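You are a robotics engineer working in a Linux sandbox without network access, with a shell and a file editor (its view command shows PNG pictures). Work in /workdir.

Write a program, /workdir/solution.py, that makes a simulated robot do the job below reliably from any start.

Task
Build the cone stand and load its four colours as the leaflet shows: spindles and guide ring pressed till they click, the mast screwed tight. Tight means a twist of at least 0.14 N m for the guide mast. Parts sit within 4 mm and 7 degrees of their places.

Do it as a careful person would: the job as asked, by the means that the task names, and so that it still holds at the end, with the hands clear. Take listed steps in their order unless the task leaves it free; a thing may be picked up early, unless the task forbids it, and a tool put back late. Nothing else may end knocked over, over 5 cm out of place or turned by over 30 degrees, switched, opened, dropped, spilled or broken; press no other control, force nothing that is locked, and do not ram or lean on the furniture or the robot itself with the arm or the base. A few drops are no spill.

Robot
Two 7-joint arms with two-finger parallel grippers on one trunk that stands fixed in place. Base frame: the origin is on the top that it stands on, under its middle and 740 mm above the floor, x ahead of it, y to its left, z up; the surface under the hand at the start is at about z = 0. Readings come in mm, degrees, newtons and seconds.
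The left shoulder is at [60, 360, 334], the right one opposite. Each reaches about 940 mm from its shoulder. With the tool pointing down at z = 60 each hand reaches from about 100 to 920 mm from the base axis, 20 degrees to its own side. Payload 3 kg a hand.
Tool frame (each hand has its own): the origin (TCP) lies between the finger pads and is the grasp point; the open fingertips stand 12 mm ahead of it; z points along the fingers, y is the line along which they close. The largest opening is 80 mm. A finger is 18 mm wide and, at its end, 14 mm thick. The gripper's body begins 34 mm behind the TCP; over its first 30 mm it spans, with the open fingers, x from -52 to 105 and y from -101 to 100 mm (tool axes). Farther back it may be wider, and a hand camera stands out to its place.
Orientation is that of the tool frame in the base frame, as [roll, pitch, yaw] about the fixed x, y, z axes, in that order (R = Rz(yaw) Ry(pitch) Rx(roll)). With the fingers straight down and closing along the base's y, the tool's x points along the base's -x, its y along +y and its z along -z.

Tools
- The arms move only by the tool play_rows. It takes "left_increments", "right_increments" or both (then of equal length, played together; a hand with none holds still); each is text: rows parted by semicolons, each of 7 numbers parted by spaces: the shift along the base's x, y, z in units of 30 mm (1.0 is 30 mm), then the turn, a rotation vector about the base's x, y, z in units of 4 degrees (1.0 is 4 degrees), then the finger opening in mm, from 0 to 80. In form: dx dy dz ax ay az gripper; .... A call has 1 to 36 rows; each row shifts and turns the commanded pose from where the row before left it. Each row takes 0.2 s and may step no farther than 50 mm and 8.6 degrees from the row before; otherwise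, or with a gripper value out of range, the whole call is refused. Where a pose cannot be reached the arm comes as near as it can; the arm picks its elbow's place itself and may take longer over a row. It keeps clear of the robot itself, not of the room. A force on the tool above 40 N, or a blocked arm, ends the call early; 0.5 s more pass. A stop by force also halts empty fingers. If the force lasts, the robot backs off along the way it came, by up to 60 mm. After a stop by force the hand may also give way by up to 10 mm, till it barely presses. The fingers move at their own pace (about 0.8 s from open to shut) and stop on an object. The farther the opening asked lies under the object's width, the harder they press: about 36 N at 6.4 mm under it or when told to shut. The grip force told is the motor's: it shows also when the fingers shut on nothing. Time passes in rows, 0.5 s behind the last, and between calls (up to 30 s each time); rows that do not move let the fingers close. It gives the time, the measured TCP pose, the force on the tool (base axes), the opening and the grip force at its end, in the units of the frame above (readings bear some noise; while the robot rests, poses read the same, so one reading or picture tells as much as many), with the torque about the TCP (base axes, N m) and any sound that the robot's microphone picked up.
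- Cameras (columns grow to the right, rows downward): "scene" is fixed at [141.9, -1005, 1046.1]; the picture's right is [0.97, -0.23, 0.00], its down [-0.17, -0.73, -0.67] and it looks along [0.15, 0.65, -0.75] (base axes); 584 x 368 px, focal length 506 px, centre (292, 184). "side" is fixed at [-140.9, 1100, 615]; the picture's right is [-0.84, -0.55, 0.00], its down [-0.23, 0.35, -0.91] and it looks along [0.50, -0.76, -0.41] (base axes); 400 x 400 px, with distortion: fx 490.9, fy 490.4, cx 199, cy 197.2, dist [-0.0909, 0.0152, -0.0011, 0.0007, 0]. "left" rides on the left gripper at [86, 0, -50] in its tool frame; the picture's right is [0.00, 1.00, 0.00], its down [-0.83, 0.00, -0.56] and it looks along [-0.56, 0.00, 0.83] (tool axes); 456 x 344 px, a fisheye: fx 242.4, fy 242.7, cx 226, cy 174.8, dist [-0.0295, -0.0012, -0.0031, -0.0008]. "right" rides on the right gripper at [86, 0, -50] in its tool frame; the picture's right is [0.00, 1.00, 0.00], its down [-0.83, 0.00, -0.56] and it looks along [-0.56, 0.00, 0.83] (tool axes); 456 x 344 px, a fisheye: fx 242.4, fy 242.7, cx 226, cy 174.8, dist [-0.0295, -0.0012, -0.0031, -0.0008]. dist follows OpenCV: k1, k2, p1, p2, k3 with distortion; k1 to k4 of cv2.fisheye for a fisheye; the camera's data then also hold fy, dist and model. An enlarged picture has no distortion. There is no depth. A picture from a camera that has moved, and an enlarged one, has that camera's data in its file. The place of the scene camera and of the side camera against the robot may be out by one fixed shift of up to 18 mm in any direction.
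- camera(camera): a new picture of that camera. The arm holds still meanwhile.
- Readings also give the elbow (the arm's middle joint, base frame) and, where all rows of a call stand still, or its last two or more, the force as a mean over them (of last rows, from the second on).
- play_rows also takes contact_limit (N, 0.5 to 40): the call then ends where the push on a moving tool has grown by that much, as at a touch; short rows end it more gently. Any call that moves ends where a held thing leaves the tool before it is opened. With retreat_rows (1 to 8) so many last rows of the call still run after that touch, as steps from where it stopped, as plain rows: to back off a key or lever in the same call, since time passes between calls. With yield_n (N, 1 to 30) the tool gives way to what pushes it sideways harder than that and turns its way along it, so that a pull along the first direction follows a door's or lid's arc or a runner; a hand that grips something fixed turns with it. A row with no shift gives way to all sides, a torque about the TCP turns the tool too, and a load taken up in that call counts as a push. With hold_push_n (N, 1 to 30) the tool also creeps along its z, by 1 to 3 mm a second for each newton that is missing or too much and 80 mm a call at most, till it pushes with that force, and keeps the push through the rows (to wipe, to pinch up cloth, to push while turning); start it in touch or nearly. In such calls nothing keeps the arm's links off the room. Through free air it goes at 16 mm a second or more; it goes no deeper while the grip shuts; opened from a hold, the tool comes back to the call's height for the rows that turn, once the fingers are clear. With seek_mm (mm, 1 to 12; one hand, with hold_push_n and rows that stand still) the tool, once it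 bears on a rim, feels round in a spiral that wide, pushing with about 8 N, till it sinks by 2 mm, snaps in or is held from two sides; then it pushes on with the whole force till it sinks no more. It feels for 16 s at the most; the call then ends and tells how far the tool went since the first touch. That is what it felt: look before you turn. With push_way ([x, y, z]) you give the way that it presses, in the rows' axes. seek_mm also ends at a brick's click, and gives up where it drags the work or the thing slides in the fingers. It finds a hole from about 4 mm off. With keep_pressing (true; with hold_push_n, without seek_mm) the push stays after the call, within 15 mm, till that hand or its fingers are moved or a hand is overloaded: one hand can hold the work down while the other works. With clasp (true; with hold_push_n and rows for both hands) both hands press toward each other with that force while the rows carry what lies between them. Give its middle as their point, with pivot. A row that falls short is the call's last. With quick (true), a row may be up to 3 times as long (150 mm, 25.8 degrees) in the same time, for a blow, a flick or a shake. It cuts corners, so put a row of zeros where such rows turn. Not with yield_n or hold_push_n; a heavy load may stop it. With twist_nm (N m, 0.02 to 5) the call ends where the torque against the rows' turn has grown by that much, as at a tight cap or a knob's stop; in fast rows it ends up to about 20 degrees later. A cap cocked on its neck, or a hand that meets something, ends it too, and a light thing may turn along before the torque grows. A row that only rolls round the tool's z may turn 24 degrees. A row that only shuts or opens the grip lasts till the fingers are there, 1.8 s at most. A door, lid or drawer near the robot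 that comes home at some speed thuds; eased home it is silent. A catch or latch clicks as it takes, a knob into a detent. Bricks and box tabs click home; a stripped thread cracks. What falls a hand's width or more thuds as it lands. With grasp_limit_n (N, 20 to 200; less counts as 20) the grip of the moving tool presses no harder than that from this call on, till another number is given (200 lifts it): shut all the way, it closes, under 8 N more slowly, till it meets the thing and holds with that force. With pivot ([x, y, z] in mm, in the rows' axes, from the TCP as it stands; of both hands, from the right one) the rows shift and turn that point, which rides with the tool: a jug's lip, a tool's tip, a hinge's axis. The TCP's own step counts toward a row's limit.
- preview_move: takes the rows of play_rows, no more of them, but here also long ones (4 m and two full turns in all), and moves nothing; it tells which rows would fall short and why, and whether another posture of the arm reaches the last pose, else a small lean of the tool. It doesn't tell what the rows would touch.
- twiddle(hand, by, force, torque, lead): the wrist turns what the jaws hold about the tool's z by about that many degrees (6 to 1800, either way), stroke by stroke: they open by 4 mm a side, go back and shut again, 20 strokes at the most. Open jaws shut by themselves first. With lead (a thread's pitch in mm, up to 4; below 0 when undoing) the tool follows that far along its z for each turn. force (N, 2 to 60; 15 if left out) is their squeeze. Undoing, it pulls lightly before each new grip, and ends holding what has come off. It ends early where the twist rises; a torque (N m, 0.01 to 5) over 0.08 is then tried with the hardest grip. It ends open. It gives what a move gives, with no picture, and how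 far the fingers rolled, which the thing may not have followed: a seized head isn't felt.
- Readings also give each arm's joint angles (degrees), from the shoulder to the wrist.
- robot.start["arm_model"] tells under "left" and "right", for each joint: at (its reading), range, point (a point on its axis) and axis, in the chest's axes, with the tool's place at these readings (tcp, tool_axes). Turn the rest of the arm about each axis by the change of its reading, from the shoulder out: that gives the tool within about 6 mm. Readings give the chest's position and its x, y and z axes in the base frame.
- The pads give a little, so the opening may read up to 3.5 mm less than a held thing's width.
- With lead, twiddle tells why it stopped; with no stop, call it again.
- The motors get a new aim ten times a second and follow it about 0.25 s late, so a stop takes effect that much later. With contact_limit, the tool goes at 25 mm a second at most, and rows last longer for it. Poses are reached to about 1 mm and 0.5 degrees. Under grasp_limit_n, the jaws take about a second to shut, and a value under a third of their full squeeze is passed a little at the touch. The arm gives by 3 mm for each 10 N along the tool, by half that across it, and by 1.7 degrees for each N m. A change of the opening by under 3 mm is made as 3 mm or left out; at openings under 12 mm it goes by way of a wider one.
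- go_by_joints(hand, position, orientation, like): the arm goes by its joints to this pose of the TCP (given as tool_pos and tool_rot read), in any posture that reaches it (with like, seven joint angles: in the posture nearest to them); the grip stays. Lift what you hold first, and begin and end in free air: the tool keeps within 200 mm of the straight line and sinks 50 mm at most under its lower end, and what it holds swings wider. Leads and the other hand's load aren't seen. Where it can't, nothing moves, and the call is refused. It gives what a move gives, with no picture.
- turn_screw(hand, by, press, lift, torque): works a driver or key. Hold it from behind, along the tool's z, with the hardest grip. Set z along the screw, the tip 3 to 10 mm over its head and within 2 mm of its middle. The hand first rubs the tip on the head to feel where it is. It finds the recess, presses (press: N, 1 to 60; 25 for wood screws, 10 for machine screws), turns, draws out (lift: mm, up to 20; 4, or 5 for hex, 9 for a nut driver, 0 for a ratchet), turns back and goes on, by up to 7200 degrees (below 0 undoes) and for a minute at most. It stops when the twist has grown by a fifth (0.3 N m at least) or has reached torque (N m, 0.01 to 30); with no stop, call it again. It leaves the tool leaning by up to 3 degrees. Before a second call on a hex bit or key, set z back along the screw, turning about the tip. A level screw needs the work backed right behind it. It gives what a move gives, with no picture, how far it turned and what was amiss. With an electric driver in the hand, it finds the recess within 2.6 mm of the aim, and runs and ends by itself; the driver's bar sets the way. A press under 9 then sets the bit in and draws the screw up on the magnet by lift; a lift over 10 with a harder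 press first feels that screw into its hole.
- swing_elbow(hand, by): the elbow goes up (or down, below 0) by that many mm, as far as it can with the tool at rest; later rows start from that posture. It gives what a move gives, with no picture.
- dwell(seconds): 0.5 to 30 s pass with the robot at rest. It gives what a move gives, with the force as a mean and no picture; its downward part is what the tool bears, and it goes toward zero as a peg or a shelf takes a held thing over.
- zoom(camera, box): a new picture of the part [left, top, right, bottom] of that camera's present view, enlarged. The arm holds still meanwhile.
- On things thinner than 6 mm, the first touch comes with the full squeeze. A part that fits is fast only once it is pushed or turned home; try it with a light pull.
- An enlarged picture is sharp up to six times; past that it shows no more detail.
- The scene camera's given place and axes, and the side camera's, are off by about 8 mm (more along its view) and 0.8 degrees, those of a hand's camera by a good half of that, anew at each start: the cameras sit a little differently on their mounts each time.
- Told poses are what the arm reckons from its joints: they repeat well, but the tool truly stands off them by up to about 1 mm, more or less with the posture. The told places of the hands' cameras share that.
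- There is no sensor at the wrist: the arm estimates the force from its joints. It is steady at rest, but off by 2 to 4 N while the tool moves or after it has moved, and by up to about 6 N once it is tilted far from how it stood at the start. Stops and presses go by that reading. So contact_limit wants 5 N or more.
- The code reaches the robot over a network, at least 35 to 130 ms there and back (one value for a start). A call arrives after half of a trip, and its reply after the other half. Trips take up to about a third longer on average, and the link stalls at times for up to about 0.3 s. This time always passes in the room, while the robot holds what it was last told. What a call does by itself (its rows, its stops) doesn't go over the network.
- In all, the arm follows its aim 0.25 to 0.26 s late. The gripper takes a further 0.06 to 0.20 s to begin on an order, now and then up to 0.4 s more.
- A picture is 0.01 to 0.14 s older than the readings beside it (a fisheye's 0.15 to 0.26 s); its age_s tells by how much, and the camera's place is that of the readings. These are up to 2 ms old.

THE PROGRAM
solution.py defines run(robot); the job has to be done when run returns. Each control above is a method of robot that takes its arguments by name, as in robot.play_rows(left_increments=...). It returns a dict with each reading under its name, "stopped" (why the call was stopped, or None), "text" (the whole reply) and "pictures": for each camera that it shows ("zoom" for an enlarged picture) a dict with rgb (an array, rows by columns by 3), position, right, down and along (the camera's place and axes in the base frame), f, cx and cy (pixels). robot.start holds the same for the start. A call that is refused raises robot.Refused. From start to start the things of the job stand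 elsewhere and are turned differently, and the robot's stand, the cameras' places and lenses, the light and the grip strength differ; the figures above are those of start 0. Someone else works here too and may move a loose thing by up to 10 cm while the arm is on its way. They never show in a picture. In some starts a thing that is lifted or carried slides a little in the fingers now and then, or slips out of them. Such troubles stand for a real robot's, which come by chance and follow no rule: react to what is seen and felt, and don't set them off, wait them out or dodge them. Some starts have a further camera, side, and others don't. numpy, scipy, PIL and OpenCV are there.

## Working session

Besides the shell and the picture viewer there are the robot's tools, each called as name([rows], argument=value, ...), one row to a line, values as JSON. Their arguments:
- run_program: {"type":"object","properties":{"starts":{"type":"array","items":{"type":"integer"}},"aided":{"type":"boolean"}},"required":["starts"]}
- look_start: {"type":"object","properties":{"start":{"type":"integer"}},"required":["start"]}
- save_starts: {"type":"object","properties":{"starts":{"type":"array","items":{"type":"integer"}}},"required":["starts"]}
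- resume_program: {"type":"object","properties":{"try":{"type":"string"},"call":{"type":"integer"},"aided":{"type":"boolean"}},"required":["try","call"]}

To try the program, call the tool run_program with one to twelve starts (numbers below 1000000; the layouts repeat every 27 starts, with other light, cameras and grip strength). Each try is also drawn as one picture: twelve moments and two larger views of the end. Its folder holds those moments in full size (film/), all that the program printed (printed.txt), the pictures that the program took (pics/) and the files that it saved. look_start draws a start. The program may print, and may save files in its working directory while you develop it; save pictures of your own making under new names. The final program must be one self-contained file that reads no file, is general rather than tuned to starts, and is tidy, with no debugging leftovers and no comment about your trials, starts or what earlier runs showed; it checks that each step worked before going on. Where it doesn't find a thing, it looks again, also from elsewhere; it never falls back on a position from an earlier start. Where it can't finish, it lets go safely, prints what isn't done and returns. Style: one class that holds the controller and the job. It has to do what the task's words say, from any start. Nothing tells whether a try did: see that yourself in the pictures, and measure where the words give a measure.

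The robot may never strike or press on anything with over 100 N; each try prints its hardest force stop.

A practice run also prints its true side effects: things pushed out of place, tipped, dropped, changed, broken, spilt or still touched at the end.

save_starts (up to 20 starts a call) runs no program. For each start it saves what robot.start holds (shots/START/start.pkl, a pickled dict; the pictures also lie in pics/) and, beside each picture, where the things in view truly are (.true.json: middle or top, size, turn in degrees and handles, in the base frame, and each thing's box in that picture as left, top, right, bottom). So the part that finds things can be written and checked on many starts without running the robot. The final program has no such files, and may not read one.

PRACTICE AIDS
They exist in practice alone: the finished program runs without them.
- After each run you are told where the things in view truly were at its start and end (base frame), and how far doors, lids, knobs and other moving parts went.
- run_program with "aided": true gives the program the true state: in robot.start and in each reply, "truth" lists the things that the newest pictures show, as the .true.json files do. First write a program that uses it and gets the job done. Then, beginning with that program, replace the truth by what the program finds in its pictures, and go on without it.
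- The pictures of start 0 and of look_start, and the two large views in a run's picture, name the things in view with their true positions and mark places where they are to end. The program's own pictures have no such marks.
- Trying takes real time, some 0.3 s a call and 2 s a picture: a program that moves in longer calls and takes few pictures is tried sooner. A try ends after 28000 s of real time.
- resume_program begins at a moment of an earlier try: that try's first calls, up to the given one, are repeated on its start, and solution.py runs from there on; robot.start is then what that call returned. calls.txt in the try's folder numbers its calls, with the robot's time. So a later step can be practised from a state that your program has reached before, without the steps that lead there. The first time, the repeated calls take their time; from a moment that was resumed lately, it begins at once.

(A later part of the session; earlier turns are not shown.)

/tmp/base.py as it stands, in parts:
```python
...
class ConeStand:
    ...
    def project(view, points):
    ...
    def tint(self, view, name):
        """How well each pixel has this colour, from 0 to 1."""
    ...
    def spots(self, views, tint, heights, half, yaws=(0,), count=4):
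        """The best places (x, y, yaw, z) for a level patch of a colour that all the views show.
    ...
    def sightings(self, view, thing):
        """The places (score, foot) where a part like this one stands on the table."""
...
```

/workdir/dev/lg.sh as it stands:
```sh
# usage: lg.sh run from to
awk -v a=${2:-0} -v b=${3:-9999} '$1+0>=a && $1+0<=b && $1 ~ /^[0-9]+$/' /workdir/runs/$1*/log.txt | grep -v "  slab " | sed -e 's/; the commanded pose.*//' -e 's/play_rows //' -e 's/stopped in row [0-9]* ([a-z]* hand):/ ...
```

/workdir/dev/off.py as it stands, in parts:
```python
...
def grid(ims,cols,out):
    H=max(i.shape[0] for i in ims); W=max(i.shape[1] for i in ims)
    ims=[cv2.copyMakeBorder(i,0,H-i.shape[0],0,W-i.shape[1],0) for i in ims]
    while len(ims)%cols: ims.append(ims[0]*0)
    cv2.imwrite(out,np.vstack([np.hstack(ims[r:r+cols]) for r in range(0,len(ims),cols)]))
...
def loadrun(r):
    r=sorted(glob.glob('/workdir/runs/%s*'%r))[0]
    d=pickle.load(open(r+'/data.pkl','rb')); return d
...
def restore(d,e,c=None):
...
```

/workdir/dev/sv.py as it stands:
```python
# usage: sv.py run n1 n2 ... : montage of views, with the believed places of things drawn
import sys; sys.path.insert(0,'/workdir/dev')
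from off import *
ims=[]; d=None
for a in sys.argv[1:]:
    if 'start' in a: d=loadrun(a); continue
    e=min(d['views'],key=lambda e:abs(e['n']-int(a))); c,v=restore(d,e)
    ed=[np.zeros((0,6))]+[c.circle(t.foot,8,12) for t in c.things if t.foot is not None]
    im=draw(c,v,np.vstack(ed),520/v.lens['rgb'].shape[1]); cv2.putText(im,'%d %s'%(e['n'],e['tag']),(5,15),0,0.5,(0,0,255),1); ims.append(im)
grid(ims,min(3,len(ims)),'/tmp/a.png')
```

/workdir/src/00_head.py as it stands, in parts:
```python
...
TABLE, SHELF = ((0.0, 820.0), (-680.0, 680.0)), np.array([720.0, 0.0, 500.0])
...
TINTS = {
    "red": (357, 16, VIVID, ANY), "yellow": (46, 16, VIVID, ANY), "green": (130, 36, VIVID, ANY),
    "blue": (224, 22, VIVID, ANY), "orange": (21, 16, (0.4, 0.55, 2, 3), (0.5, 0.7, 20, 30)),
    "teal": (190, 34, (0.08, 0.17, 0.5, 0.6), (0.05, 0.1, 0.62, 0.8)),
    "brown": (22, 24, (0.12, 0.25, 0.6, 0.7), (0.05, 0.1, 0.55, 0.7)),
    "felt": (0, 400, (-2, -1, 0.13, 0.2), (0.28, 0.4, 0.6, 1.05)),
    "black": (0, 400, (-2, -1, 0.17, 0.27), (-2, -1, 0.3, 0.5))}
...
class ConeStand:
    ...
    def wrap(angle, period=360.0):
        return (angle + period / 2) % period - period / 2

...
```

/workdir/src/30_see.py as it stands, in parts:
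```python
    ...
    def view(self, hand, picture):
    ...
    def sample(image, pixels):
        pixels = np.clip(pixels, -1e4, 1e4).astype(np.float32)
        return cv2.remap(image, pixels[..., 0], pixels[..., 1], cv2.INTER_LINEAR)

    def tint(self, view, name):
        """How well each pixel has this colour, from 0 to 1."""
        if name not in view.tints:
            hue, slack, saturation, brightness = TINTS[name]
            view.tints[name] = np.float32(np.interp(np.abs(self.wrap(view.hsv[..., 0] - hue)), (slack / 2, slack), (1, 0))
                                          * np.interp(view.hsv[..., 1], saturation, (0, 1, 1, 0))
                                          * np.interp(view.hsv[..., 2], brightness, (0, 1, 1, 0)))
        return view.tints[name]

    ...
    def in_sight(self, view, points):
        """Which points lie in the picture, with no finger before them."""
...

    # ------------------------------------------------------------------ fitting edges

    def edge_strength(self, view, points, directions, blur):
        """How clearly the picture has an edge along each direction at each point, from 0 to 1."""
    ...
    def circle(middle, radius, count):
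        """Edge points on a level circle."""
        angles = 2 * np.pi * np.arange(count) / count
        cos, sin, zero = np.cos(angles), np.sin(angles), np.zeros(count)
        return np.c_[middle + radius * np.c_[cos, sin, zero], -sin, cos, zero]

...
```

View /tmp/a.png

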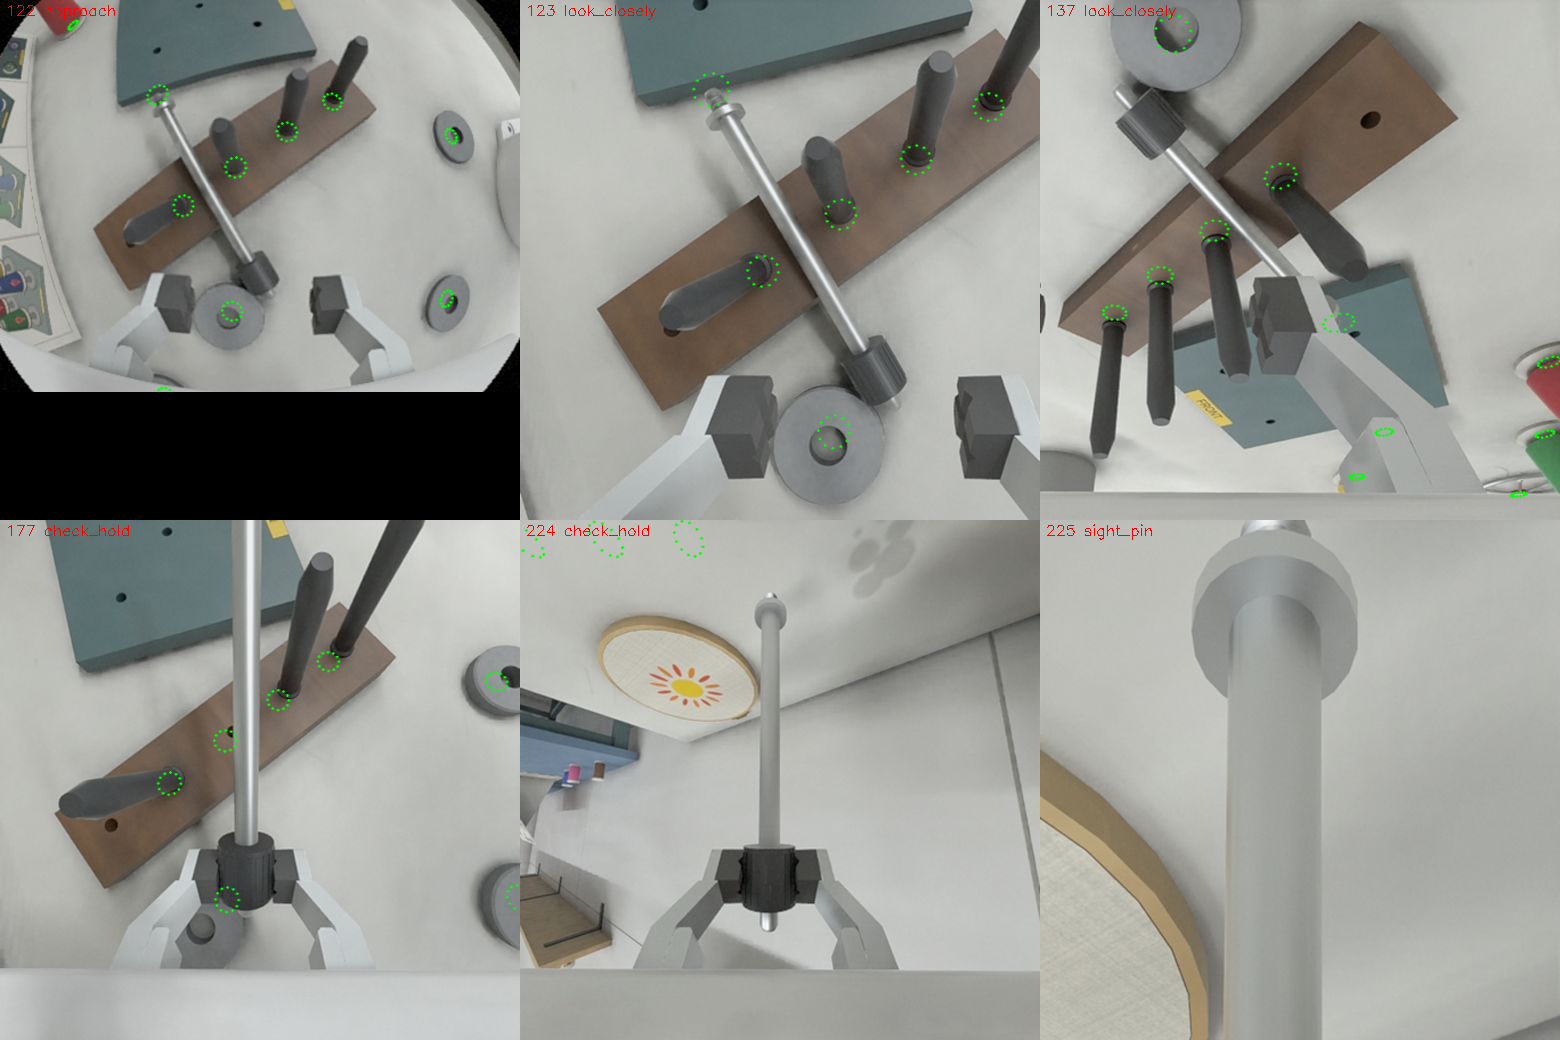

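```bash
cd /workdir; W=170 sh dev/lg.sh 022_start9 398 900 | grep -vE " (picked|pressed) |dwell" | awk '/DROP felt/{p=1} p{print}' | head -40;  W=150 sh dev/lg.sh 022_start3 287 1200 | grep -E "DROP|FOUND|GRIP|TROUBLE| to " | head -60
```

```text
519 DROP felt pad [482.3 285.1 140.8]
520 ! left t=1022 [483.5 285.6 155.9] F [-0.4, 2.4, 2.2] T [-0.33, -0.21, 0.06] w 79.6 0.1 heard: thud
521 TROUBLE lose the felt pad slipped out of the left hand fit 0.65
560 FOUND felt pad [485. 284.4 5.2] [0.0, 0.0, 1.0] None 0.65 true-est [-2. 1.6 -0.7] tilt 10/0
560 GRIP felt pad [485. 284.4 5.2] right 165 0 4 c2 t=1074
576 TROUBLE look_closely the felt pad is not where it was fit 0.47
603 FOUND felt pad [642.4 244. 125.4] [0.63, -0.01, 0.78] None 0.36 true-est [-162.2 42.1 -119.9] tilt 10/39
603 TROUBLE choose_grip no hand can get at the felt pad fit 0.36
604 TROUBLE choose_grip no hand can get at the felt pad fit 0.36
604 TROUBLE choose_grip no hand can get at the felt pad fit 0.36
604 TROUBLE choose_grip no hand can get at the felt pad fit 0.36
604 TROUBLE choose_grip no hand can get at the felt pad fit 0.36
604 TROUBLE choose_grip no hand can get at the felt pad fit 0.36
604 TROUBLE choose_grip no hand can get at the felt pad fit 0.36
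604 TROUBLE choose_grip no hand can get at the felt pad fit 0.36
604 TROUBLE choose_grip no hand can get at the felt pad fit 0.36
604 TROUBLE choose_grip no hand can get at the felt pad fit 0.36
604 TROUBLE persist too many attempts at one step fit 0.36
604 GAVE UP felt pad too many attempts at one step
607 cpu 144.505181538 real 1171.3737118244171 t 1188.2
287 GRIP felt pad [244.9 296.2 0. ] left 165 32 4 c12 t=602
302 to plate [50. 50.] 0.0 [183.5 31.6]
315 GRIP felt pad [507. 257.8 0. ] left 165 12 4 c0 t=646
329 to plate [ 50. -50.] 0.0 [108.5 10.7]
341 GRIP felt pad [313.5 413.1 0. ] left 195 32 4 c0 t=689
355 to plate [-50. 50.] 0.0 [ 3.4 32. ]
358 DROP felt pad [353.8 353.6 169.1]
360 TROUBLE lose the felt pad slipped out of the left hand fit 0.74
368 FOUND felt pad [352.9 353.5 0. ] [0.0, 0.0, 1.0] None 0.24 true-est [ 1.1 -0.5 0.5] tilt 0/0
368 GRIP felt pad [352.9 353.5 0. ] right 255 0 4 c0 t=731
390 to plate [-50. 50.] 0.0 [183.4 -2.6]
402 GRIP felt pad [415.8 422.7 0. ] left 195 0 4 c4 t=799
420 to plate [-50. -50.] 0.0 [183.9 -2.4]
422 DROP felt pad [448. 348.7 229.7]
424 TROUBLE lose the felt pad slipped out of the left hand fit 0.65
430 FOUND felt pad [447.3 349.4 0. ] [0.0, 0.0, 1.0] None 0.28 true-est [ 0.7 -0.4 0.5] tilt 0/0
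430 GRIP felt pad [447.3 349.4 0. ] left 180 0 4 c0 t=855
442 to plate [-50. -50.] 0.0 [213.9 -2.9]
454 GRIP red cone [ 400.6 -169.2 0. ] left 120 0 76 c0 t=897
468 to plate [50. 50.] 0.0 [93.2 -0.8]
480 GRIP yellow cone [ 201.4 -289.7 0. ] left 60 0 76 c50 t=936
495 to plate [ 50. -50.] 0.0 [94.1 0.2]
508 GRIP green cone [ 391.9 -276.1 0. ] left 120 0 76 c0 t=978
522 to plate [-50. 50.] 0.0 [183.5 -0.3]
524 DROP green cone [ 373.4 -156.3 204.2]
526 TROUBLE lose the green cone slipped out of the left hand fit 0.74
533 FOUND green cone [ 492.6 -171.5 0. ] [0.0, 0.0, 1.0] None 0.80 true-est [1.4 0.5 0. ] tilt 0/0
533 GRIP green cone [ 492.6 -171.5 0. ] right 195 0 76 c0 t=1012
553 to plate [-50. 50.] 0.0 [183.5 -1. ]
565 GRIP blue cone [ 274.2 -183.5 0. ] left 105 0 76 c1 t=1077
584 to plate [-50. -50.] 0.0 [94.3 -0.5]
587 DROP blue cone [306.6 -81.9 145.1]
589 TROUBLE lose the blue cone slipped out of the left hand fit 0.77
605 FOUND blue cone [ 300.2 -101.7 42.8] [-0.07, -0.95, -0.29] None 0.73 true-est [1.3 0.4 0.6] tilt 107/107
605 GRIP blue cone [ 300.2 -101.7 42.8] [-0.07, -0.95, -0.29] left 86 42 32 c20 t=1150
619 to table [340. 375.] 95.9 [180. 30.4]
631 GRIP blue cone [339.9 375.5 27.9] [1.0, -0.0, -0.1] left 180 42 76 c0 t=1206
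647 to table [490. 425.] 0.0 [120. -53.5]
659 GRIP blue cone [489.9 425.3 0. ] left 195 0 76 c12 t=1252
673 to plate [-50. -50.] 0.0 [184.3 -0.9]
685 GRIP guide ring [ 366.5 -408.3 0. ] left 105 -12 17 c0 t=1297
700 to plate [0. 0.] 0.0 [108.8 -12.4]
702 DROP guide ring [ 380.4 -358.5 200.3]
704 TROUBLE lose the guide ring slipped out of the left hand fit 0.63
720 FOUND guide ring [ 381.1 -357.6 0. ] [0.0, 0.0, 1.0] None 0.07 true-est [-0.1 -0.4 0. ] tilt 0/0
720 GRIP guide ring [ 381.1 -357.6 0. ] right 180 12 17 c3 t=1370
732 to plate [0. 0.] 0.0 [228.6 11.3]
```

```bash
cd /workdir; cat > dev/t21.py <<'E'
import sys; sys.path.insert(0,'dev')
from off import *
TN={'pad': 'felt pad', 'cone': 'embroidery cone', 'ring': 'guide ring'}
for run in sys.argv[1:]:
    d=loadrun(run); es=[e for e in d['views'] if e['tag'] in('survey','<listcomp>') and e['n']<30 and e['pic'].get('model')=='fisheye'][:2]
    T=d['start']['truth']+sum([e['truth'] for e in es],[])
    out=[]
    for e in es:
        c,v=restore(d,e)
        th=[t for t in c.things if t.kind=='pad'][0]
        for s,f in sorted(c.sightings(v,th),key=lambda x:-x[0]):
            dist=min(np.linalg.norm(np.array(t['centre'][:2])-f[:2]) for t in T if 'felt pad' in t['name'])
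            out.append('%s%.2f%s'%(e['hand'][0],s,'' if dist<20 else '!(%.0f,%.0f)'%tuple(f[:2])))
    print(run,' '.join(out))
E
python dev/t21.py 023_start{14,15,16,17,18,19,20,21,22,23} 022_start{3,4,9,11,12,13}; python dev/sv.py 023_start16 6 7 86
```

```text
023_start14 l0.80 l0.78 l0.75 l0.72
023_start15 r0.66 l0.78 l0.77 l0.77 l0.75
023_start16 r0.52!(321,273) r0.48!(378,282) l0.75
023_start17 r0.62 r0.50 l0.77 l0.77 l0.76
023_start18 r0.63 r0.51 l0.79 l0.79 l0.77 l0.75
023_start19 r0.51!(326,255) l0.80 l0.78
023_start20 r0.54 l0.79 l0.79 l0.78 l0.75
023_start21 r0.63 l0.79 l0.77 l0.76 l0.74
023_start22 l0.79
023_start23 r0.57 r0.55 r0.49 l0.79 l0.78 l0.76 l0.69
022_start3 r0.51!(242,263) l0.81 l0.77 l0.76 l0.76
022_start4 r0.57!(286,263) r0.48!(431,281) l0.78 l0.74 l0.71 l0.69
022_start9 r0.55 l0.76 l0.75 l0.73 l0.65
022_start11 r0.64 r0.48 r0.48!(412,268) l0.80 l0.77 l0.75 l0.75
022_start12 r0.57 r0.51 l0.80 l0.79 l0.77 l0.77
022_start13 r0.66 l0.82 l0.80 l0.79 l0.77
```

View /tmp/a.png

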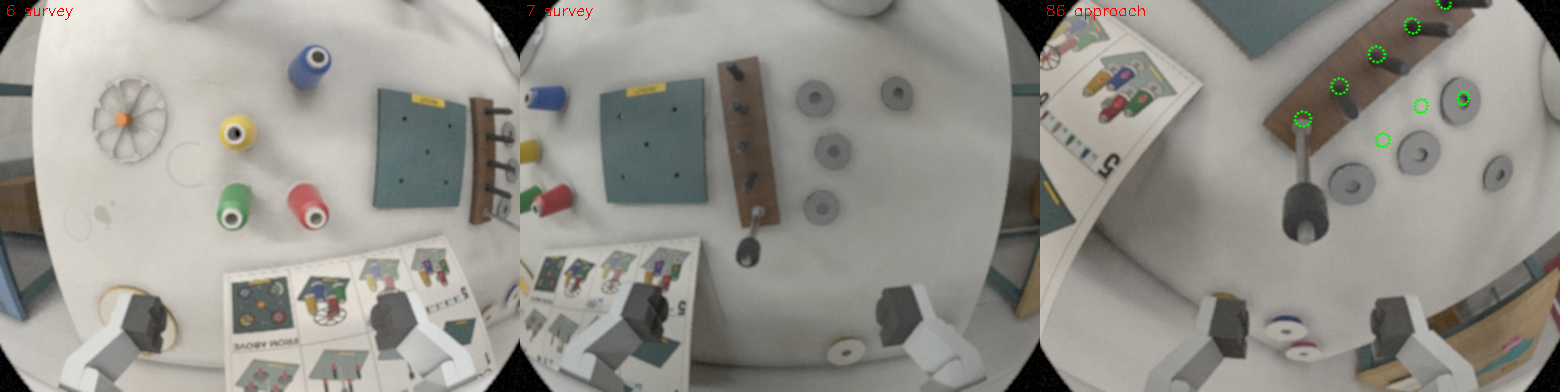

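```bash
cd /workdir; cat > dev/t22.py <<'E'
import sys; sys.path.insert(0,'dev')
from off import *
ims=[]
for run in sys.argv[1:]:
    d=loadrun(run); es=[e for e in d['views'] if e['n']<30 and e['pic'].get('model')=='fisheye' and e['hand']=='left'][:1]
    T=d['start']['truth']+sum([e['truth'] for e in es],[])
    for e in es:
        c,v=restore(d,e)
        sp=c.spots([v],'felt',[9],27,count=30)
        out=[]
        for i,f in enumerate(sp):
            dist=min(np.linalg.norm(np.array(t['centre'][:2])-f[:2]) for t in T if 'felt pad' in t['name'])
            if dist<20: 
                px=c.project(v,np.array([f[0]+18,f[1],9.])).astype(int); px2=c.project(v,np.array([f[0],f[1]+40,0.])).astype(int)
                out.append((i,v.hsv[px[1],px[0]].round(2).tolist(),round(float(v.hsv[px2[1],px2[0],2]),2)))
        print(run,len(sp),c.arms['left'].exposure,[(o[0],'%.0f %.2f %.2f'%tuple(o[1]),o[2]) for o in out])
        ims.append((255*c.tint(v,'felt')).astype(np.uint8)[...,None].repeat(3,2))
grid(ims,3,'/tmp/a.png')
E
python dev/t22.py 023_start{16,19,22,14}
```

```text
023_start16 30 1.1098567 [(1, '224 0.09 0.59', 0.74), (9, '220 0.07 0.59', 0.73), (11, '222 0.07 0.56', 0.73)]
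023_start19 30 1.1224768 [(0, '228 0.06 0.59', 0.75), (3, '224 0.07 0.56', 0.74), (25, '226 0.05 0.51', 0.76), (27, '228 0.05 0.58', 0.67)]
023_start22 30 1.1185855 [(3, '229 0.09 0.58', 0.71), (12, '224 0.07 0.57', 0.71), (20, '226 0.09 0.58', 0.74)]
023_start14 30 1.0554991 [(0, '232 0.06 0.65', 0.9), (1, '229 0.07 0.61', 0.91), (2, '230 0.06 0.63', 0.85), (4, '218 0.07 0.66', 0.85)]
```

```bash
cd /workdir; python - <<'E'
import re
def sub(f,a,b,n=1):
    s=open(f).read(); assert s.count(a)>=1,(f,a); open(f,'w').write(s.replace(a,b,n))
sub('src/30_see.py','''            hue, slack, saturation, brightness = TINTS[name]
            view.tints[name] = np.float32(np.interp(np.abs(self.wrap(view.hsv[..., 0] - hue)), (slack / 2, slack), (1, 0))
                                          * np.interp(view.hsv[..., 1], saturation, (0, 1, 1, 0))
                                          * np.interp(view.hsv[..., 2], brightness, (0, 1, 1, 0)))
''','''            middle, slack, saturations, brightnesses = TINTS[name]
            hue, saturation, brightness = cv2.split(view.hsv)
            if name == "felt":
                window = np.ones((int(0.45 * view.lens["f"]),) * 2, np.uint8)
                brightness /= np.maximum(cv2.morphologyEx(brightness, cv2.MORPH_CLOSE, window), 0.72)
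            view.tints[name] = np.float32(np.interp(np.abs(self.wrap(hue - middle)), (slack / 2, slack), (1, 0))
                                          * np.interp(saturation, saturations, (0, 1, 1, 0))
                                          * np.interp(brightness, brightnesses, (0, 1, 1, 0)))
''')
sub('src/30_see.py','"""How well each pixel has this colour, from 0 to 1."""','"""How well each pixel has this colour, from 0 to 1. The grey felt is judged beside what lies round it."""')
sub('src/00_head.py','(0.28, 0.4, 0.6, 1.05)','(0.3, 0.42, 0.82, 0.96)')
E
python dev/t22.py 023_start{16,19,22,14,15,17}; python dev/t21.py 023_start{14,15,16,17,18,19,20,21,22,23} 022_start{3,4,9,11,12,13}; ls dev; cat dev/t5.py
```

```text
023_start16 30 1.1098567 [(5, '220 0.07 0.59', 0.67), (13, '219 0.07 0.58', 0.81), (22, '206 0.09 0.56', 0.58)]
023_start19 30 1.1224768 [(0, '228 0.06 0.59', 0.75), (17, '227 0.07 0.55', 0.8)]
023_start22 30 1.1185855 [(8, '220 0.07 0.58', 0.66)]
023_start14 30 1.0554991 [(10, '217 0.07 0.64', 0.8), (11, '224 0.04 0.49', 0.93), (12, '224 0.06 0.64', 0.65), (13, '221 0.07 0.64', 0.92)]
023_start15 30 1.0387179 [(0, '216 0.07 0.65', 0.87), (1, '206 0.06 0.51', 0.99), (8, '215 0.08 0.61', 0.89), (14, '211 0.05 0.59', 0.62)]
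023_start17 30 1.0458412 [(0, '229 0.05 0.66', 0.91), (3, '350 0.01 0.68', 0.82)]
023_start14 
023_start15 r0.66 l0.78 l0.77
023_start16 l0.75
023_start17 r0.50 l0.77 l0.76
023_start18 r0.48!(375,340) l0.79 l0.77 l0.53!(646,84)
023_start19 r0.51!(326,255) l0.80
023_start20 
023_start21 r0.63 l0.79 l0.77 l0.76
023_start22 
023_start23 r0.57 r0.55 l0.79 l0.78 l0.69
022_start3 l0.81 l0.77 l0.76
022_start4 r0.57!(286,263)
022_start9 l0.76
022_start11 r0.64 l0.75 l0.75
022_start12 l0.80 l0.79 l0.77
022_start13 r0.66 l0.82 l0.80
a.png
am.py
b.png
col.py
col2.py
collect_body.py
drop.py
exp1.py
exp_body.py
exp_pad.py
geo.py
hooks.py
kin.py
lg.sh
lib0.py
m0.png
m1.png
m2.png
mk.sh
mont.py
off.py
reach.py
src_v1
sv.py
t1.py
t10.py
t11.py
t12.py
t13.py
t14.py
t15.py
t16.py
t17.py
t18.py
t19.py
t2.py
t20.py
t21.py
t22.py
t3.py
t4.py
t5.py
t6.py
t7.py
t8.py
t9.py
tab.py
tr.py
from off import *
from tr import truth
np.set_printoptions(precision=0,suppress=True,linewidth=160)
def setup(s):
    st=pickle.load(open(f'/workdir/shots/{s}/start.pkl','rb')); c=make(st); U=truth(s)
    g=lambda n:[t for t in U if n in t['name']]
    b=g('base')[0]; c.slabs['plate']=np.array([*b['centre'][:2],b['yaw']+90.])
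    if g('leaflet'):
        l=g('leaflet')[0]; a=l['yaw']+90; c.slabs['sheet']=np.array([*(l['centre'][:2]-96*c.yawed(a)[:2,0]),a])
    pins=g('mast')+g('cone spindle')
    p=pins[0]; a=p['yaw']+90
    if not g('mast'): return None
    c.slabs['block']=np.array([*(p['centre'][:2]-100*c.yawed(a)[:2,0]),a])
    for th,sl in zip(c.things[:5],(100,50,0,-50,-100)): c.put(th,c.slot(th.kind,(float(sl),0.)))
    for th,t in zip(c.things[5:9],g('pad')): th.foot=np.array([*t['centre'][:2],0.])
    for th in c.things[9:]:
        t=g(th.tint+' embroidery' if th.kind=='cone' else 'guide ring')
        if t: th.foot=np.array([*t[0]['centre'][:2],0.])
    c.colour_plan=list(G['COLOURS']); c.assign_seats()
    return c
def dest(c,g):
    h=g.hand; th=g.held.thing
    sc=c.surroundings(h,[th],c.parked_angles(c.other(h),th.foot))
    return next(c.placings(h,g.held,th.foot,sc))
if __name__=='__main__':
  for s in map(int,sys.argv[1:]):
    c=setup(s)
    if c is None: continue
    c.arms['left'].facing=0.; out=[]; t0=time.time()
    for th in c.things:
        if th.foot is None: out.append('?'); continue
        try:
            g=c.choose_grip(th); h=g.hand; d=dest(c,g)
            out.append('%s%s%d%s'%(th.kind[0],h[0].upper(),g.lean,'' if d[1] is th.goal else '>'+d[1].slab)+(' %s c%.0f'%(th.foot[:2],g.cost) if th.kind=='ring' else ''))
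            c.arms[h].facing=None; o=c.other(h); c.arms[o].facing=c.parked_angles(o,th.foot)[0]
        except c.Trouble as e: out.append('FAIL %s %s'%(th.kind,th.foot))
        c.put(th,th.goal)
    print(s,' '.join(out),round(time.time()-t0),flush=True)
```

View /tmp/a.png

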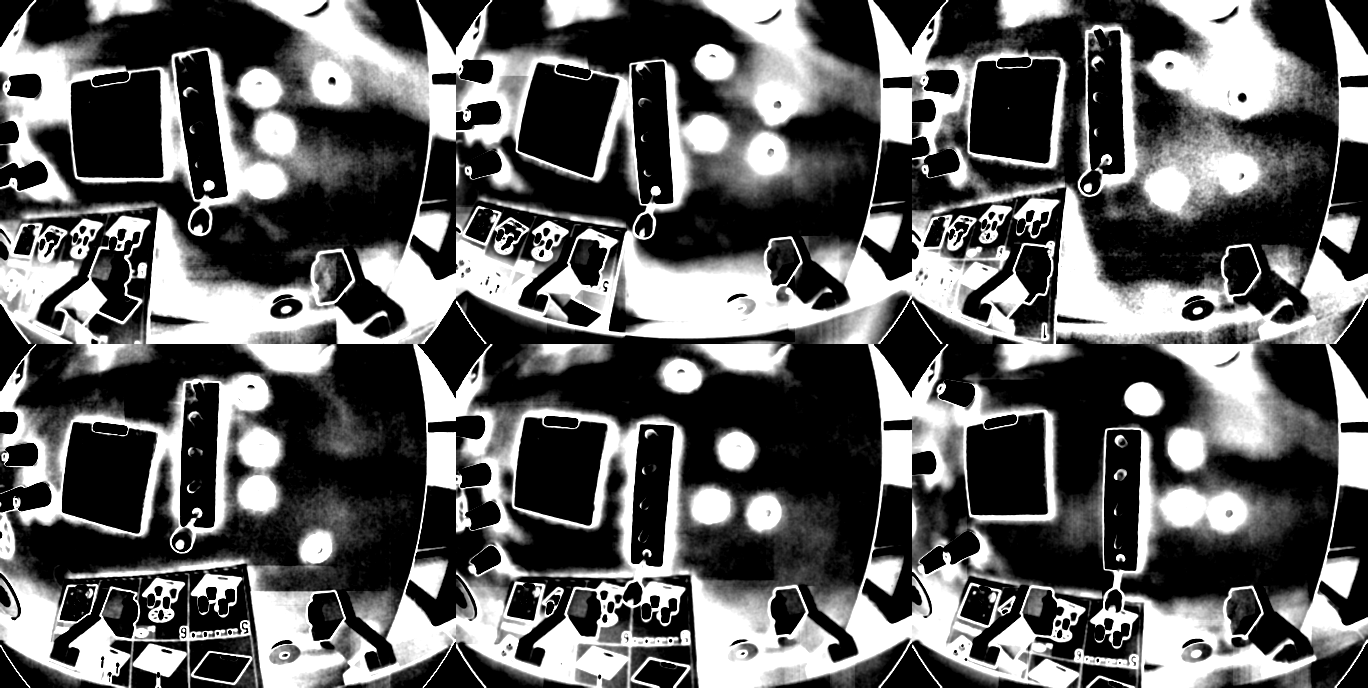

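```bash
cd /workdir; cat > dev/ed.py <<'E'
def sub(f,a,b,n=1):
    f='/workdir/src/'+f; s=open(f).read(); assert s.count(a)==1 or (n>1 and a in s),(f,s.count(a),a); open(f,'w').write(s.replace(a,b,n))
E
python - <<'E'
import sys; sys.path.insert(0,'dev')
from ed import sub
sub('30_see.py','''            if name == "felt":
                window = np.ones((int(0.45 * view.lens["f"]),) * 2, np.uint8)
                brightness /= np.maximum(cv2.morphologyEx(brightness, cv2.MORPH_CLOSE, window), 0.72)
''','')
sub('30_see.py',' The grey felt is judged beside what lies round it.','')
sub('00_head.py','(0.3, 0.42, 0.82, 0.96)','(0.28, 0.4, 0.6, 1.05)')
sub('30_see.py','''    # ------------------------------------------------------------------ fitting edges
''','''    def rim_spots(self, views, heights, count):
        """The best places (x, y, yaw, z) for the rims of a level pad, whose grey alone is too like a shadow."""
        rims = np.vstack([self.circle(np.zeros(3), radius, points) for radius, points in ((28, 22), (9, 8))])
        points = np.stack(np.meshgrid(*(np.arange(low, high, 4.0) for low, high in TABLE), heights), -1).reshape(-1, 3)
        for view in views:
            points = points[np.linalg.norm((points - view.eye)[:, :2], axis=1) < 1.5 * (view.eye - points)[:, 2]]
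            pixels = self.project(view, points[:, None] + 0.65 * rims[:22:4, :3])
            grey = np.hstack([self.sample(self.tint(view, "felt"), part).mean(1) for part in np.array_split(pixels, 40)])
            points = points[(grey > 0.35) & self.in_sight(view, points)]
        scores = np.ones(len(points))
        for view, part in itertools.product(views, np.array_split(np.arange(len(points)), len(points) // 8000 + 1)):
            if len(part):
                blur = 1.8 * view.lens["f"] / view.eye[2]
                scores[part] *= self.edge_strength(view, points[part, None] + rims[:, :3], rims[:, 3:], blur).mean(1)
        found = []
        while len(found) < count and scores.max(initial=0) > 0.2 ** len(views):
            best = points[scores.argmax()]
            found.append(np.array([*best[:2], 0, best[2]]))
            scores[np.linalg.norm((points - best)[:, :2], axis=1) < 25] = 0
        return found

    # ------------------------------------------------------------------ fitting edges
''')
E
cat > dev/t22.py <<'E'
import sys; sys.path.insert(0,'dev')
from off import *
for run in sys.argv[1:]:
    d=loadrun(run); es=[e for e in d['views'] if e['n']<30 and e['pic'].get('model')=='fisheye' and e['hand']=='left'][:1]
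    T=d['start']['truth']+sum([e['truth'] for e in es],[])
    for e in es:
        c,v=restore(d,e); t0=time.time()
        sp=c.rim_spots([v],[9],12)
        out=[i for i,f in enumerate(sp) if min(np.linalg.norm(np.array(t['centre'][:2])-f[:2]) for t in T if 'felt pad' in t['name'])<20]
        print(run,len(sp),out,'%.2f s'%(time.time()-t0))
E
python dev/t22.py 023_start{14,15,16,17,18,19,20,21,22,23} 022_start{3,4,9,11,12,13}
```

```text
023_start14 12 [0, 1, 2, 3] 0.19 s
023_start15 12 [0, 1, 2, 3] 0.18 s
023_start16 12 [0, 1, 2, 3] 0.20 s
023_start17 12 [0, 1, 2, 3] 0.22 s
023_start18 12 [0, 1, 2, 3] 0.17 s
023_start19 12 [0, 1, 2, 3] 0.22 s
023_start20 12 [0, 1, 2, 3] 0.16 s
023_start21 12 [0, 1, 2, 3] 0.16 s
023_start22 12 [0, 1, 2, 3] 0.19 s
023_start23 12 [0, 1, 2, 3] 0.19 s
022_start3 12 [0, 1, 2, 3] 0.18 s
022_start4 12 [0, 1, 2, 3] 0.15 s
022_start9 12 [0, 1, 2, 3] 0.15 s
022_start11 12 [0, 1, 2, 3] 0.15 s
022_start12 12 [0, 1, 2, 3] 0.17 s
022_start13 12 [0, 1, 2, 3] 0.15 s
```

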